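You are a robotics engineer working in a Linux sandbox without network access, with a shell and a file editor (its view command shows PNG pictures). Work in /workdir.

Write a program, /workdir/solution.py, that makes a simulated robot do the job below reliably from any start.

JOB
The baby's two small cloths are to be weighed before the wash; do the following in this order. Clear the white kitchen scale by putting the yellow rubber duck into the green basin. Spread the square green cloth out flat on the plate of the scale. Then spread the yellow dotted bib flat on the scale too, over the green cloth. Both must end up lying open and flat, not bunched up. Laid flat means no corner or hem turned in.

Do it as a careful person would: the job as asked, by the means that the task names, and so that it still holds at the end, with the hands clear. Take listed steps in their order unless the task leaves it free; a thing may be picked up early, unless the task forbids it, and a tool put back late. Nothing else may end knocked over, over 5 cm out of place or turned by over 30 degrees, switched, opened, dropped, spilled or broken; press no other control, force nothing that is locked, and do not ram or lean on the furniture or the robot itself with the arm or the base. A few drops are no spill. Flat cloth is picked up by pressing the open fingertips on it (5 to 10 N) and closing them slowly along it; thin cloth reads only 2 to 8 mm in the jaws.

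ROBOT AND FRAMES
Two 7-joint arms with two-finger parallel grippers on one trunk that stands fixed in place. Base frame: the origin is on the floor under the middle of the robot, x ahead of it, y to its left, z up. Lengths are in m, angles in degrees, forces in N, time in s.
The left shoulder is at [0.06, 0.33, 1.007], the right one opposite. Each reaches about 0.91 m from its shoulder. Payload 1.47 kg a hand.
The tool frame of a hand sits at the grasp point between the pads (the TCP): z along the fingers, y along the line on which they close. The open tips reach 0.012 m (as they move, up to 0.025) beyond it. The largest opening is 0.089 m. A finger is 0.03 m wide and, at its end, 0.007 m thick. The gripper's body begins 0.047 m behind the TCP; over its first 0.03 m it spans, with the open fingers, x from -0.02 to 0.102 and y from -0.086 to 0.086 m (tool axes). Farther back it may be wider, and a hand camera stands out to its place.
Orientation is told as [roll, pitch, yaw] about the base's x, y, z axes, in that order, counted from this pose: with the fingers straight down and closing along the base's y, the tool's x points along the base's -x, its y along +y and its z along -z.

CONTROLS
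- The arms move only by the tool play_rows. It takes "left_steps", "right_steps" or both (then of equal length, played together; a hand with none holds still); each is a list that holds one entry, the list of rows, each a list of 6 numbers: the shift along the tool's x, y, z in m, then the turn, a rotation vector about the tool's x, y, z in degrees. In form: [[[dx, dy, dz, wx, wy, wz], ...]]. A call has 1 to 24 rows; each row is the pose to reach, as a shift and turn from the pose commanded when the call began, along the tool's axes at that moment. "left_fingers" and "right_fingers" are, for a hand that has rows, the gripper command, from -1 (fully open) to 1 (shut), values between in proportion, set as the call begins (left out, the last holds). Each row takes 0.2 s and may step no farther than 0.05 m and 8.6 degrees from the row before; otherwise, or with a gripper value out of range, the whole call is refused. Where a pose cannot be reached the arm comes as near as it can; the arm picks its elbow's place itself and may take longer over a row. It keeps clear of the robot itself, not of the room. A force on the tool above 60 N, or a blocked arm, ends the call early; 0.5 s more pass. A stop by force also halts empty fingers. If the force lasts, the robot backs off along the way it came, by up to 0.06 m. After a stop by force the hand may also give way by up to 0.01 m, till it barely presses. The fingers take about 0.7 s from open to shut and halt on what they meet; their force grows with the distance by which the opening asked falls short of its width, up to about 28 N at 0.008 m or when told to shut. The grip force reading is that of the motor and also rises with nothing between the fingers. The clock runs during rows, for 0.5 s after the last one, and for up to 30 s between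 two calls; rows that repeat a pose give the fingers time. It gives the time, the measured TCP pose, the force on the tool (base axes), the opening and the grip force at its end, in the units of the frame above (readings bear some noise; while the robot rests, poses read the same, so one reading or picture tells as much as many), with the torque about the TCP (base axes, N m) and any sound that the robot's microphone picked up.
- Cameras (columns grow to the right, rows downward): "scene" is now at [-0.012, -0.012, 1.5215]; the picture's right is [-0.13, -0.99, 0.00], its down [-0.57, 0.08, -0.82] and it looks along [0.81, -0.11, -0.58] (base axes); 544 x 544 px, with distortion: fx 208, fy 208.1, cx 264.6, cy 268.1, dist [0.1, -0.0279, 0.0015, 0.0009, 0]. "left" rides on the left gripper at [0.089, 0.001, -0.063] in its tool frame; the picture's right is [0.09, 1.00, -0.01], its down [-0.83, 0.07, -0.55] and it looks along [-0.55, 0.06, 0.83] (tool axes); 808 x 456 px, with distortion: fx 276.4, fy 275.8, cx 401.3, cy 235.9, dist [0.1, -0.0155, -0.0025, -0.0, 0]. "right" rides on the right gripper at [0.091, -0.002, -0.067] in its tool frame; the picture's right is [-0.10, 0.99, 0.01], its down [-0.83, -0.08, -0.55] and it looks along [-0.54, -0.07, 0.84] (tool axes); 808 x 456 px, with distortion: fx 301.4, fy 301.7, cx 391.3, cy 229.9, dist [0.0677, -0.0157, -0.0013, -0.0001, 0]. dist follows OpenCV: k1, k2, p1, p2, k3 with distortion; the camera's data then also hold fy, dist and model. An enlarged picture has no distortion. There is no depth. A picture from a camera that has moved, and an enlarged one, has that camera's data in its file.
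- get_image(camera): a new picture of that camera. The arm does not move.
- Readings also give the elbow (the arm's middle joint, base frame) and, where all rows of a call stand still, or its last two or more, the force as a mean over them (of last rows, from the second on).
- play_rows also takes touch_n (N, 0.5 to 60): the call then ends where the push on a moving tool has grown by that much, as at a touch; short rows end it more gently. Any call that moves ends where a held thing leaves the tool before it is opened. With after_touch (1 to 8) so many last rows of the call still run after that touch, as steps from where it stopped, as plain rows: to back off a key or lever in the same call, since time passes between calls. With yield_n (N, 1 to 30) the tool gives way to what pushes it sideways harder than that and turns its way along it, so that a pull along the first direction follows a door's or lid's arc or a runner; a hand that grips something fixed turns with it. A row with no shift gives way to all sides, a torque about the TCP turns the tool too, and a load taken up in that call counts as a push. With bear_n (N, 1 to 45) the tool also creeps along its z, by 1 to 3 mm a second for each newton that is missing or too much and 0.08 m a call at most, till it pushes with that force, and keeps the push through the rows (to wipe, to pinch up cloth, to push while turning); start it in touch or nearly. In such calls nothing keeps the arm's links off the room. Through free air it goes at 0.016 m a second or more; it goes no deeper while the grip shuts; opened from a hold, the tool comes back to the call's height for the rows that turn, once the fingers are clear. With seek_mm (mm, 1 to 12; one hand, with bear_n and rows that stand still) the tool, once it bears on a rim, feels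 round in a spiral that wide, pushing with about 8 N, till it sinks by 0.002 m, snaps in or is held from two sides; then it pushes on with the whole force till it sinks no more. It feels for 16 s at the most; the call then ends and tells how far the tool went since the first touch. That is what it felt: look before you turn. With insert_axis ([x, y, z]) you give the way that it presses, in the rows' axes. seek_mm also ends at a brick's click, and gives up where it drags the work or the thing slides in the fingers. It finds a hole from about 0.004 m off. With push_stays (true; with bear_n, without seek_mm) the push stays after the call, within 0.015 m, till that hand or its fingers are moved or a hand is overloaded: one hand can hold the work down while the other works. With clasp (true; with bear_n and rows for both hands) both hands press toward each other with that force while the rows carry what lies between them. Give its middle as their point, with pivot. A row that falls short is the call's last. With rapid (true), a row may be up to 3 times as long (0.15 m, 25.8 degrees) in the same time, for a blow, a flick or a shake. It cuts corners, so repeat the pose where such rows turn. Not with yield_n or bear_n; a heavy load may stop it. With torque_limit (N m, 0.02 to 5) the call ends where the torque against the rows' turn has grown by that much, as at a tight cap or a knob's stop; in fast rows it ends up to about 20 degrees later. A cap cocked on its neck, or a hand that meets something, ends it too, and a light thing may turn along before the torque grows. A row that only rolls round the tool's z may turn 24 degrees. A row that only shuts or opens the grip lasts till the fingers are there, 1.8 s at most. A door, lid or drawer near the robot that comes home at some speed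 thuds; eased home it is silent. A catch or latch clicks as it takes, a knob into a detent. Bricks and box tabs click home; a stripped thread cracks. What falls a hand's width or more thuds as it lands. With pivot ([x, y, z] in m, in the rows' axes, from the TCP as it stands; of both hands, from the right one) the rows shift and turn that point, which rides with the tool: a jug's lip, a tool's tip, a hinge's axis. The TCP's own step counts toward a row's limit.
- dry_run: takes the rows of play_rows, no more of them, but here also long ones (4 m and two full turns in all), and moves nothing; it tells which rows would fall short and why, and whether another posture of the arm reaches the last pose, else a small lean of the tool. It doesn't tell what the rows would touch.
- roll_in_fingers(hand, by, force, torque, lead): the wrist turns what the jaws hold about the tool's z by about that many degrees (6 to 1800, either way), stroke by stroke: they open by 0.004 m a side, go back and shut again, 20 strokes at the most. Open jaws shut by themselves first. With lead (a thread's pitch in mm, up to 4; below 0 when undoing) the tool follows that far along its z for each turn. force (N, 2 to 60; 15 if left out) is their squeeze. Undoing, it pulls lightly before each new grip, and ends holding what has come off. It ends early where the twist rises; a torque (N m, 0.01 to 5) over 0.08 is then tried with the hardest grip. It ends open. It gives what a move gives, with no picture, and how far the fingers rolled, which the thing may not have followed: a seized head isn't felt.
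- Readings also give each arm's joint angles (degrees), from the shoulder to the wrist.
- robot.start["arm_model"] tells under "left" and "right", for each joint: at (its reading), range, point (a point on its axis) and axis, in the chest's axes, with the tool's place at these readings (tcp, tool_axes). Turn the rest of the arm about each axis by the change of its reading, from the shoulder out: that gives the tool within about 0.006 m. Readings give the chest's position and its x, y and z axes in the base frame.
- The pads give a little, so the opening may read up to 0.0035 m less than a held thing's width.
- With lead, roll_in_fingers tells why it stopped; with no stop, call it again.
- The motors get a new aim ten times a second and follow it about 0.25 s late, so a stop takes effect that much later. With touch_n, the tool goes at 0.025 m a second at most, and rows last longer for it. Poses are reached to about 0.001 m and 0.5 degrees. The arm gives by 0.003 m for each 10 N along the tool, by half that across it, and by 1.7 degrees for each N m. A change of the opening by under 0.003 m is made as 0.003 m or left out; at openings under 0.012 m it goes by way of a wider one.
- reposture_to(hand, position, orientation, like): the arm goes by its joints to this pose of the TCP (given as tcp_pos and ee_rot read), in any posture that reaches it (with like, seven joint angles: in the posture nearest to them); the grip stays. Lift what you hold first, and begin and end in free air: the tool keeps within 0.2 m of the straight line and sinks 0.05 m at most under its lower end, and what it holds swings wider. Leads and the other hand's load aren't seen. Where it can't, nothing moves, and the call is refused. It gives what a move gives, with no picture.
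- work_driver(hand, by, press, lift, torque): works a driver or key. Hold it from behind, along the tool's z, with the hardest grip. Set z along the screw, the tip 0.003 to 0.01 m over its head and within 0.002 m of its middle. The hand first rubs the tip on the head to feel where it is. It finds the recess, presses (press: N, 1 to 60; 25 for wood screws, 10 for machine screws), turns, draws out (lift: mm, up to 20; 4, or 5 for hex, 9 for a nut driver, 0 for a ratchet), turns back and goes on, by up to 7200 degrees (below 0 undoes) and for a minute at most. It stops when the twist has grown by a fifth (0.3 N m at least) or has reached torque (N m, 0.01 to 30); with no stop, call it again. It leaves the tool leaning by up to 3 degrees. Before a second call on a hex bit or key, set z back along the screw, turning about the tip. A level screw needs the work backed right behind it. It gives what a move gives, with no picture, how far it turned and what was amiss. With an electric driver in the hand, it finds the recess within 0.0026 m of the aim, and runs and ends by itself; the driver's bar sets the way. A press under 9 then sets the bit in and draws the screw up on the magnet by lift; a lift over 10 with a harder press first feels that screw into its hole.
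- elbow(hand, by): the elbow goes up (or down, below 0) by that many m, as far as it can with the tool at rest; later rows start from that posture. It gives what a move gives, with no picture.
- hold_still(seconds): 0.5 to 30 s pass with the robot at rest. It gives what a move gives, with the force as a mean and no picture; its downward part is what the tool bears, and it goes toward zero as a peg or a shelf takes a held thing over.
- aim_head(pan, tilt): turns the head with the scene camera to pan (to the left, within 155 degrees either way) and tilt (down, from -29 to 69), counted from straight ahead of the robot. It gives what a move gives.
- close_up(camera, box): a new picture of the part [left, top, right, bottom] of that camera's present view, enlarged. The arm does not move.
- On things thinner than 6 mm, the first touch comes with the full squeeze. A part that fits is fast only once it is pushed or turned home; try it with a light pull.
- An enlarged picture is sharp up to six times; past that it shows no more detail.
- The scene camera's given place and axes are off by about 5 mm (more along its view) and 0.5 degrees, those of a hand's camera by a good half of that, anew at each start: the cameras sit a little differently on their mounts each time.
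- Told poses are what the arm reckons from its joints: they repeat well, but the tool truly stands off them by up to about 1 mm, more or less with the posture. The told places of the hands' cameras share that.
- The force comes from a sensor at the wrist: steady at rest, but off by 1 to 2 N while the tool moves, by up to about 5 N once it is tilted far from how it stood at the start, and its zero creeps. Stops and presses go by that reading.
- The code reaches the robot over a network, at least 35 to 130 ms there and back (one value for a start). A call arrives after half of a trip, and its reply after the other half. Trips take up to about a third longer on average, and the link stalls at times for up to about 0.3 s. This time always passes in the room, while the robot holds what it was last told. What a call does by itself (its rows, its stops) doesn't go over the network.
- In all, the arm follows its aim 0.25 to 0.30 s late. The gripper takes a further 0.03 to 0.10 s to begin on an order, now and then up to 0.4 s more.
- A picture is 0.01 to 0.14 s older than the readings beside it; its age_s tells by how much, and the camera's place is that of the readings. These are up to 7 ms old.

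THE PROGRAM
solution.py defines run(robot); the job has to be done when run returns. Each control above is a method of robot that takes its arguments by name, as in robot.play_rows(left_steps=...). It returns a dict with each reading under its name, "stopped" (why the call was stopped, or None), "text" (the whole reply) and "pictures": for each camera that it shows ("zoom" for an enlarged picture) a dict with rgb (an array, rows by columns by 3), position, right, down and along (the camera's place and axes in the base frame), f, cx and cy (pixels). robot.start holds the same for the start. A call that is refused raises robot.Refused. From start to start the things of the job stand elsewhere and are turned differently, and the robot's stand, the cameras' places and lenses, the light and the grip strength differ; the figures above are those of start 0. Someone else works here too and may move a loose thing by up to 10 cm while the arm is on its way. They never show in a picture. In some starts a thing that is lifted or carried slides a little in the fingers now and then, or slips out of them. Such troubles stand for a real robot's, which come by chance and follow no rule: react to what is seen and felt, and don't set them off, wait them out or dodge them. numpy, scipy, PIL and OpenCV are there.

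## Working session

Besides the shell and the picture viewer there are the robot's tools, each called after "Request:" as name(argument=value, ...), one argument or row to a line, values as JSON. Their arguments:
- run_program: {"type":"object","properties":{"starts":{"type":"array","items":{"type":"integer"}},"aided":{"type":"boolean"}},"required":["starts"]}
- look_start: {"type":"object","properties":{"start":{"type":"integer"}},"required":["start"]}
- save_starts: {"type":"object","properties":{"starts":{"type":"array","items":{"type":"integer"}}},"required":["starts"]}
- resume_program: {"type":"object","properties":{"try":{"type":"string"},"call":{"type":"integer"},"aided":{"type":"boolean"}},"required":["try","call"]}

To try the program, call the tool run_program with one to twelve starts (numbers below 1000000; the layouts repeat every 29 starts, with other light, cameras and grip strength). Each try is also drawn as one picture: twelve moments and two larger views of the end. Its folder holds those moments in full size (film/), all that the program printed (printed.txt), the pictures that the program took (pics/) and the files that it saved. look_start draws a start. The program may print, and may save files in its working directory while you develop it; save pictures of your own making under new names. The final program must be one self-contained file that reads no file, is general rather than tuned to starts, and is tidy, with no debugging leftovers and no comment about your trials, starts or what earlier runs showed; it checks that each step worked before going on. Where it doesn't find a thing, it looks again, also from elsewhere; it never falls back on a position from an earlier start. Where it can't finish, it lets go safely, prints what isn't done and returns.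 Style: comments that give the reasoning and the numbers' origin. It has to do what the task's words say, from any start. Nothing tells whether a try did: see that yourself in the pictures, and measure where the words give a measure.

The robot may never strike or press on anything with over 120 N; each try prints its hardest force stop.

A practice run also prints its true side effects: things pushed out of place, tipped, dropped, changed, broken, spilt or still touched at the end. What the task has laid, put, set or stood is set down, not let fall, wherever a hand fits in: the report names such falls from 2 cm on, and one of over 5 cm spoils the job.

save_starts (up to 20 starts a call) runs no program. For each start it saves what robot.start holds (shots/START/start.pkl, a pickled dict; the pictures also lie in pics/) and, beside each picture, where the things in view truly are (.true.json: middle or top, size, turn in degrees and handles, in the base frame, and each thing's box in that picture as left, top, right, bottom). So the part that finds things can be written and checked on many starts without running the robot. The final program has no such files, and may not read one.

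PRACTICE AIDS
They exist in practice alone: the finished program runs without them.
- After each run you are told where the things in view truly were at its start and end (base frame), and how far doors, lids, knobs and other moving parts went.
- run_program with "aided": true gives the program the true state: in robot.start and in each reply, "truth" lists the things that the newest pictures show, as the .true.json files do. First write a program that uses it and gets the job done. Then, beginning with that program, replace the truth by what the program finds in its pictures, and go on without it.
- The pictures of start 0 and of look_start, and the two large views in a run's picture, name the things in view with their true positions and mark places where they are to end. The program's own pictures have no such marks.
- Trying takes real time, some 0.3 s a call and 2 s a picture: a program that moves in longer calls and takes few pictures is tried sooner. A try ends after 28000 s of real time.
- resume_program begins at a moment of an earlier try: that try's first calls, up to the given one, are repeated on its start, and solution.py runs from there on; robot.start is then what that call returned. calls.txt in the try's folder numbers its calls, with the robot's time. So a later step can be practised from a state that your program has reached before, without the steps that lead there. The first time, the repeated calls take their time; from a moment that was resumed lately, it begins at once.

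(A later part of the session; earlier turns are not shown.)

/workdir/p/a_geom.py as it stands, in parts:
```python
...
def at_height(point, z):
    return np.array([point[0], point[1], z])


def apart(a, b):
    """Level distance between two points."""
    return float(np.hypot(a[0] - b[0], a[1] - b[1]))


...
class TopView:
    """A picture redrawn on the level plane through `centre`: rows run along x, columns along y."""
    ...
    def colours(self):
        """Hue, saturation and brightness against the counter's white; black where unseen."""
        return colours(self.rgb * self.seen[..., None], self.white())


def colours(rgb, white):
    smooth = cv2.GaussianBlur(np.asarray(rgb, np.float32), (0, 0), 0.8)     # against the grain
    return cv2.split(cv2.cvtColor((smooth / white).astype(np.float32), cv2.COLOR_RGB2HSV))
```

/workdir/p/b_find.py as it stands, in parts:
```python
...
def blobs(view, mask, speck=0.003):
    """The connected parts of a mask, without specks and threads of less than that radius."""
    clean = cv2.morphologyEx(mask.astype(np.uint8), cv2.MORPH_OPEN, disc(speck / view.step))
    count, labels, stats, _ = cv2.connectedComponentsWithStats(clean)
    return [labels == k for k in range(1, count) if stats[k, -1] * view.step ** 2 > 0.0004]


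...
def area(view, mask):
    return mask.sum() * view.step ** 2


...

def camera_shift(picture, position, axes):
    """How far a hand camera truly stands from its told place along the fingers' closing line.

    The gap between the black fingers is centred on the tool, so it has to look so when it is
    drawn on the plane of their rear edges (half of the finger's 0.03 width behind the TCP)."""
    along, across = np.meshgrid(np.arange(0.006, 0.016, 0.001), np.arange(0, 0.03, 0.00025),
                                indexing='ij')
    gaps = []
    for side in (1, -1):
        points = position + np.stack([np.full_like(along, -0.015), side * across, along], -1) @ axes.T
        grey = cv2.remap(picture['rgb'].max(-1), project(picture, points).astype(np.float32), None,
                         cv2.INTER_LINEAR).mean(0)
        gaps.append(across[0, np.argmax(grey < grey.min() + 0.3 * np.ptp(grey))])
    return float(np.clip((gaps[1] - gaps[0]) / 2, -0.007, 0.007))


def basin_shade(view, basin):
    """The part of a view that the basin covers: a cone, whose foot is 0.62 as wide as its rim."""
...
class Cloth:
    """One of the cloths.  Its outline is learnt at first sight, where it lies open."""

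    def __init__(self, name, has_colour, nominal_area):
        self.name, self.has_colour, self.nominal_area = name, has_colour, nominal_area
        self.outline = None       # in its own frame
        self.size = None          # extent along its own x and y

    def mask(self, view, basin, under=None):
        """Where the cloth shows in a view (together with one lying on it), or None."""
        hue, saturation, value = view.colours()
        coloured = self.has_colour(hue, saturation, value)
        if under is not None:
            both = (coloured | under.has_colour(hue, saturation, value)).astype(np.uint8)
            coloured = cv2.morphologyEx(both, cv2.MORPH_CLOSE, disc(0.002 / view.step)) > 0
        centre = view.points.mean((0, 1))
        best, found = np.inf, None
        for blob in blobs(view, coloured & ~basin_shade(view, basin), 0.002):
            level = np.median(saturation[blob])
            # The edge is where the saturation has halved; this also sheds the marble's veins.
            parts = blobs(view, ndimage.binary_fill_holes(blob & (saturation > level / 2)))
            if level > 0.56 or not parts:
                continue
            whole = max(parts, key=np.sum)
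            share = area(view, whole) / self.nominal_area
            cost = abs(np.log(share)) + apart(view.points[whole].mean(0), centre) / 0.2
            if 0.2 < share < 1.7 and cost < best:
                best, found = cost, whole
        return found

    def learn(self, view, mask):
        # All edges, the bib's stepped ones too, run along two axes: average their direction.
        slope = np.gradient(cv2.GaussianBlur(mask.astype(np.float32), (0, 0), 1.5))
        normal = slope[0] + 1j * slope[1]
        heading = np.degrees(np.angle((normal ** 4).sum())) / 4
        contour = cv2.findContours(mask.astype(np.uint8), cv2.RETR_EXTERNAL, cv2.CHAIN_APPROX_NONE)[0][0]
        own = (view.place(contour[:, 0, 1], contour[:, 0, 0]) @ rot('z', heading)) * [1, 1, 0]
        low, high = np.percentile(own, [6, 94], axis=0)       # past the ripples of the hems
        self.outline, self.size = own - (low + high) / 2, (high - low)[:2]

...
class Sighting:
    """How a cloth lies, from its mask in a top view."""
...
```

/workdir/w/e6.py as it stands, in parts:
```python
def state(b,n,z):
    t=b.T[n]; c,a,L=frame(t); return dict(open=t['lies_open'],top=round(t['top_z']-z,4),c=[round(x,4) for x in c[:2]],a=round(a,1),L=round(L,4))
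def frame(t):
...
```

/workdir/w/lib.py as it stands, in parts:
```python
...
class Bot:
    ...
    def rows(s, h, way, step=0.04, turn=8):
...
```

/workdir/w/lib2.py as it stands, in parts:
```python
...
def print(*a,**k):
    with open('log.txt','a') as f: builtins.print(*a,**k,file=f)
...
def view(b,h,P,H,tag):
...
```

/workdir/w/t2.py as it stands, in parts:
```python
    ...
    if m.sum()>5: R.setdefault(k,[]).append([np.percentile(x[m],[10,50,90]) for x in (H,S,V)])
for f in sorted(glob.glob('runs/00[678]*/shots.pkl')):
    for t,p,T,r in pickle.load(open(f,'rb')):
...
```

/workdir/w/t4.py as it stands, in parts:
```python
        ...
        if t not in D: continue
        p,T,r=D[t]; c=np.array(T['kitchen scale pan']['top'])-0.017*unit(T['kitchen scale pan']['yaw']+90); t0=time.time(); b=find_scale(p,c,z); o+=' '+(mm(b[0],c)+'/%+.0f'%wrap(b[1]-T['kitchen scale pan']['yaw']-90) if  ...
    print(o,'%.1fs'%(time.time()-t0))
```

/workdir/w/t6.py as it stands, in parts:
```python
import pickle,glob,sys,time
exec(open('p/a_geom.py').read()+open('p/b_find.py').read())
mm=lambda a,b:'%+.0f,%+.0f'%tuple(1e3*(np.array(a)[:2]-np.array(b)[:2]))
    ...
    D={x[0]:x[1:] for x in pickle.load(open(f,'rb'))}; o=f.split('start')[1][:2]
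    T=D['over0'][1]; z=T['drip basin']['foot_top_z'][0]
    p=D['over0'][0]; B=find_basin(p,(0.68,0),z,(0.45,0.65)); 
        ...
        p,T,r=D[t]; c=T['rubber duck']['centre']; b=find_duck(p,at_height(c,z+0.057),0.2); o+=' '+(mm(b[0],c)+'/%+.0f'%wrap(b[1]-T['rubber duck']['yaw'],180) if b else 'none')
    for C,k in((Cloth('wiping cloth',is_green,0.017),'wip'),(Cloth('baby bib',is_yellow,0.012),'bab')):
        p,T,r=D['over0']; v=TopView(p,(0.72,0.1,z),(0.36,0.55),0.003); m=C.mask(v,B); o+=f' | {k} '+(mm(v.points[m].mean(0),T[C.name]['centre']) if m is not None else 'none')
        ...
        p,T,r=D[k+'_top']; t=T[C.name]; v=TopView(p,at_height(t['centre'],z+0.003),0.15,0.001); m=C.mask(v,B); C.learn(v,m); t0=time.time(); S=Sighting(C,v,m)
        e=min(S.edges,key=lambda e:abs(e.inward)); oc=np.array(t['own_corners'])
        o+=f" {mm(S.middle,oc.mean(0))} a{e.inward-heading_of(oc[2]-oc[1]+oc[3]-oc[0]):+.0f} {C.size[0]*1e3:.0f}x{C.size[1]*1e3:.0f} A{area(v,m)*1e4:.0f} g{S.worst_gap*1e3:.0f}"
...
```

View /workdir/w/o.png

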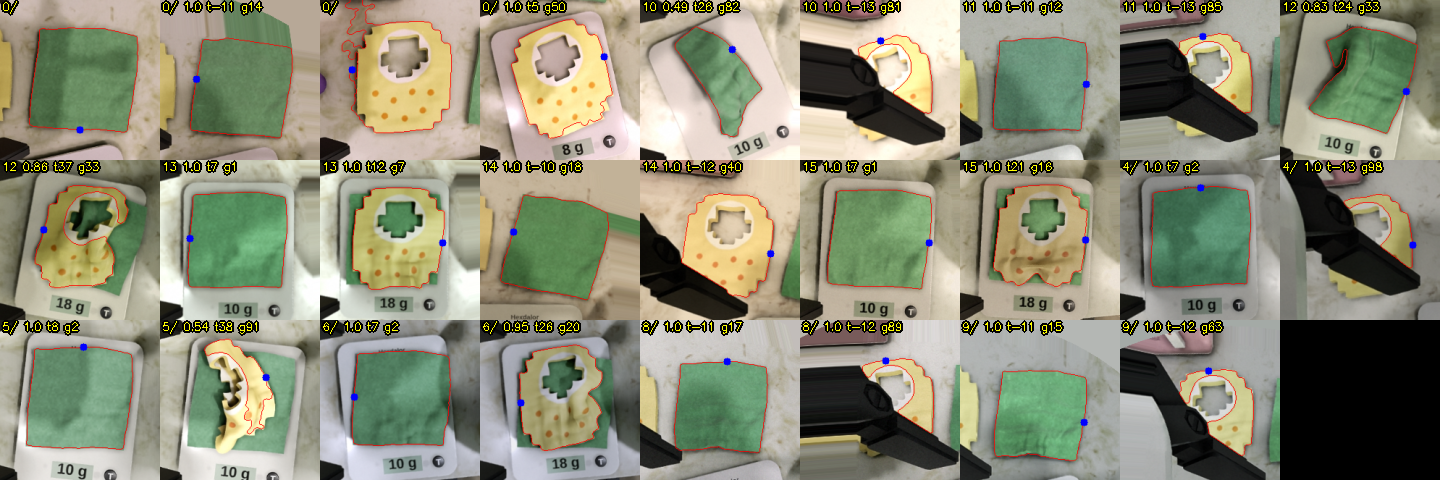

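```bash
cd /workdir && python3 - <<'E'
s=open('p/b_find.py').read()
a=s.index("    def mask(self"); b=s.index("    def learn(")
s=s[:a]+'''    def mask(self, view, basin):
        """Where the cloth shows in a view, with its holes filled, or None."""
        hue, saturation, value = view.colours()
        chroma = saturation * value         # changes the least between light and shadow
        chroma *= (abs(hue - self.hue) < 38) & ~basin_shade(view, basin)
        centre = view.points.mean((0, 1))
        best, found = np.inf, None
        for core in blobs(view, chroma > self.least_chroma, 0.004):
            if np.median(saturation[core]) > 0.56:      # the duck
                continue
            # The edge is where the colour has halved; this also sheds the marble's veins.
            coloured = ndimage.binary_fill_holes(chroma > 0.55 * np.median(chroma[core]))
            whole = max(blobs(view, coloured), key=lambda part: (part & core).sum(), default=core)
            share = area(view, whole) / self.nominal_area
            cost = abs(np.log(share)) + apart(view.points[whole].mean(0), centre) / 0.2
            if 0.2 < share < 1.6 and cost < best:
                best, found = cost, whole
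        return found

'''+s[b:]
s=s.replace("""name, has_colour, nominal_area):
        self.name, self.has_colour, self.nominal_area = name, has_colour, nominal_area""","""name, hue, least_chroma, nominal_area):
        self.name, self.nominal_area = name, nominal_area
        self.hue, self.least_chroma = hue, least_chroma""")
open('p/b_find.py','w').write(s)
E
cat > w/t7.py <<'E'
import pickle,glob,sys,time
exec(open('p/a_geom.py').read()+open('p/b_find.py').read())
ims=[];rows=[]
def draw(v,m,S,txt):
    i=v.rgb.astype(np.uint8)[...,::-1].copy()
    if m is not None:
        cv2.drawContours(i,cv2.findContours(m.astype(np.uint8),0,1)[0],-1,(0,0,255),1)
        e=min(S.edges,key=lambda e:e.gap); q=((e.point-v.origin)/v.step).astype(int); cv2.circle(i,(int(q[1]),int(q[0])),5,(255,0,0),-1)
    i=cv2.resize(i[::-1,::-1][40:-40,40:-40],(160,160),interpolation=cv2.INTER_AREA); cv2.putText(i,txt,(2,10),0,0.36,(0,0,0),3);cv2.putText(i,txt,(2,10),0,0.36,(0,255,255),1); ims.append(i)
for f in sorted(glob.glob('runs/00[678]*/shots.pkl')):
    L=pickle.load(open(f,'rb')); s=f[7]+':'+f.split('start')[1][:2]
    for C in(Cloth('wiping cloth',135,0.1,0.018),Cloth('baby bib',45,0.2,0.016)):
        for tag,p,T,r in L:
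            if not(tag.endswith(('top','laid')) or tag=='all') or C.name not in T: continue
            t=T[C.name]; z=T['drip basin']['foot_top_z'][0]; B=(at_height(T['drip basin']['centre'],z+0.094),0.118)
            if apart(p['position'],t['centre'])>0.13: continue
            on=apart(t['centre'],T['kitchen scale pan']['top'])<0.07
            v=TopView(p,at_height(t['centre'],z+0.003+on*(0.017+0.003*(C.hue==45))),0.15,0.001); m=C.mask(v,B)
            if m is None: draw(v,m,None,s+tag); continue
            H,S_,V=v.colours(); ch=np.median((S_*V)[m])
            if C.outline is None:
                if t['lies_open']<1: continue
                C.learn(v,m); k=np.linalg.norm(np.subtract(*T['wiping cloth']['own_corners'][:2]))
                if abs(C.size[0]/C.size[1]-(1 if C.hue>90 else 1.145))>0.025: draw(v,m,Sighting(C,v,m),f'{s} learn {C.size.round(3)}')
                continue
            S=Sighting(C,v,m); top=1e3*(t['top_z']-z-0.017*on); rows.append((C.hue,t['lies_open'],top,S.worst_gap*1e3,ch))
            if (t['lies_open']==1 and S.worst_gap>0.006) or (t['lies_open']<1 and S.worst_gap<0.02): draw(v,m,S,f"{s} {t['lies_open']} t{top:.0f} g{S.worst_gap*1e3:.0f}")
R=np.array(rows)
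for h in(135,45):
    r=R[R[:,0]==h]; print(h,len(r),'chroma',r[:,4].min(),r[:,4].max(),'open',sorted((int(x[3]),int(x[2])) for x in r if x[1]==1),'folded',sorted(int(x[3]) for x in r if x[1]<1)[:8])
ims+=[ims[0]*0]*(-len(ims)%9)
cv2.imwrite('w/o.png',np.vstack([np.hstack(ims[k:k+9]) for k in range(0,len(ims),9)]))
E
python3 w/t7.py
```

```text
135 39 chroma 0.184968501329422 0.29783108830451965 open [(1, 7), (1, 7), (1, 7), (1, 7), (1, 7), (1, 7), (1, 7), (1, 7), (1, 7), (1, 7), (1, 7), (1, 7), (1, 8), (1, 8), (1, 8), (2, 7), (2, 7), (2, 8), (6, 7), (81, 8), (93, 8), (99, 5), (100, 5), (101, 6), (102, 5), (102, 8), (107, 6)] folded [25, 31, 33, 35, 38, 49, 50, 51]
45 40 chroma 0.20101837813854218 0.3957270383834839 open [(0, 12), (0, 12), (0, 13), (1, 8), (1, 11), (1, 12), (1, 12), (1, 12), (1, 13), (1, 13), (2, 6), (2, 7), (2, 7), (2, 8), (2, 12), (2, 13), (2, 14), (2, 14), (2, 15), (2, 24), (2, 25), (3, 5), (3, 6), (3, 6), (3, 8), (3, 14), (4, 6), (4, 12), (4, 15), (6, 7), (6, 12), (8, 20), (9, 13), (11, 15), (14, 20), (16, 21)] folded [12, 17, 31, 83]
```

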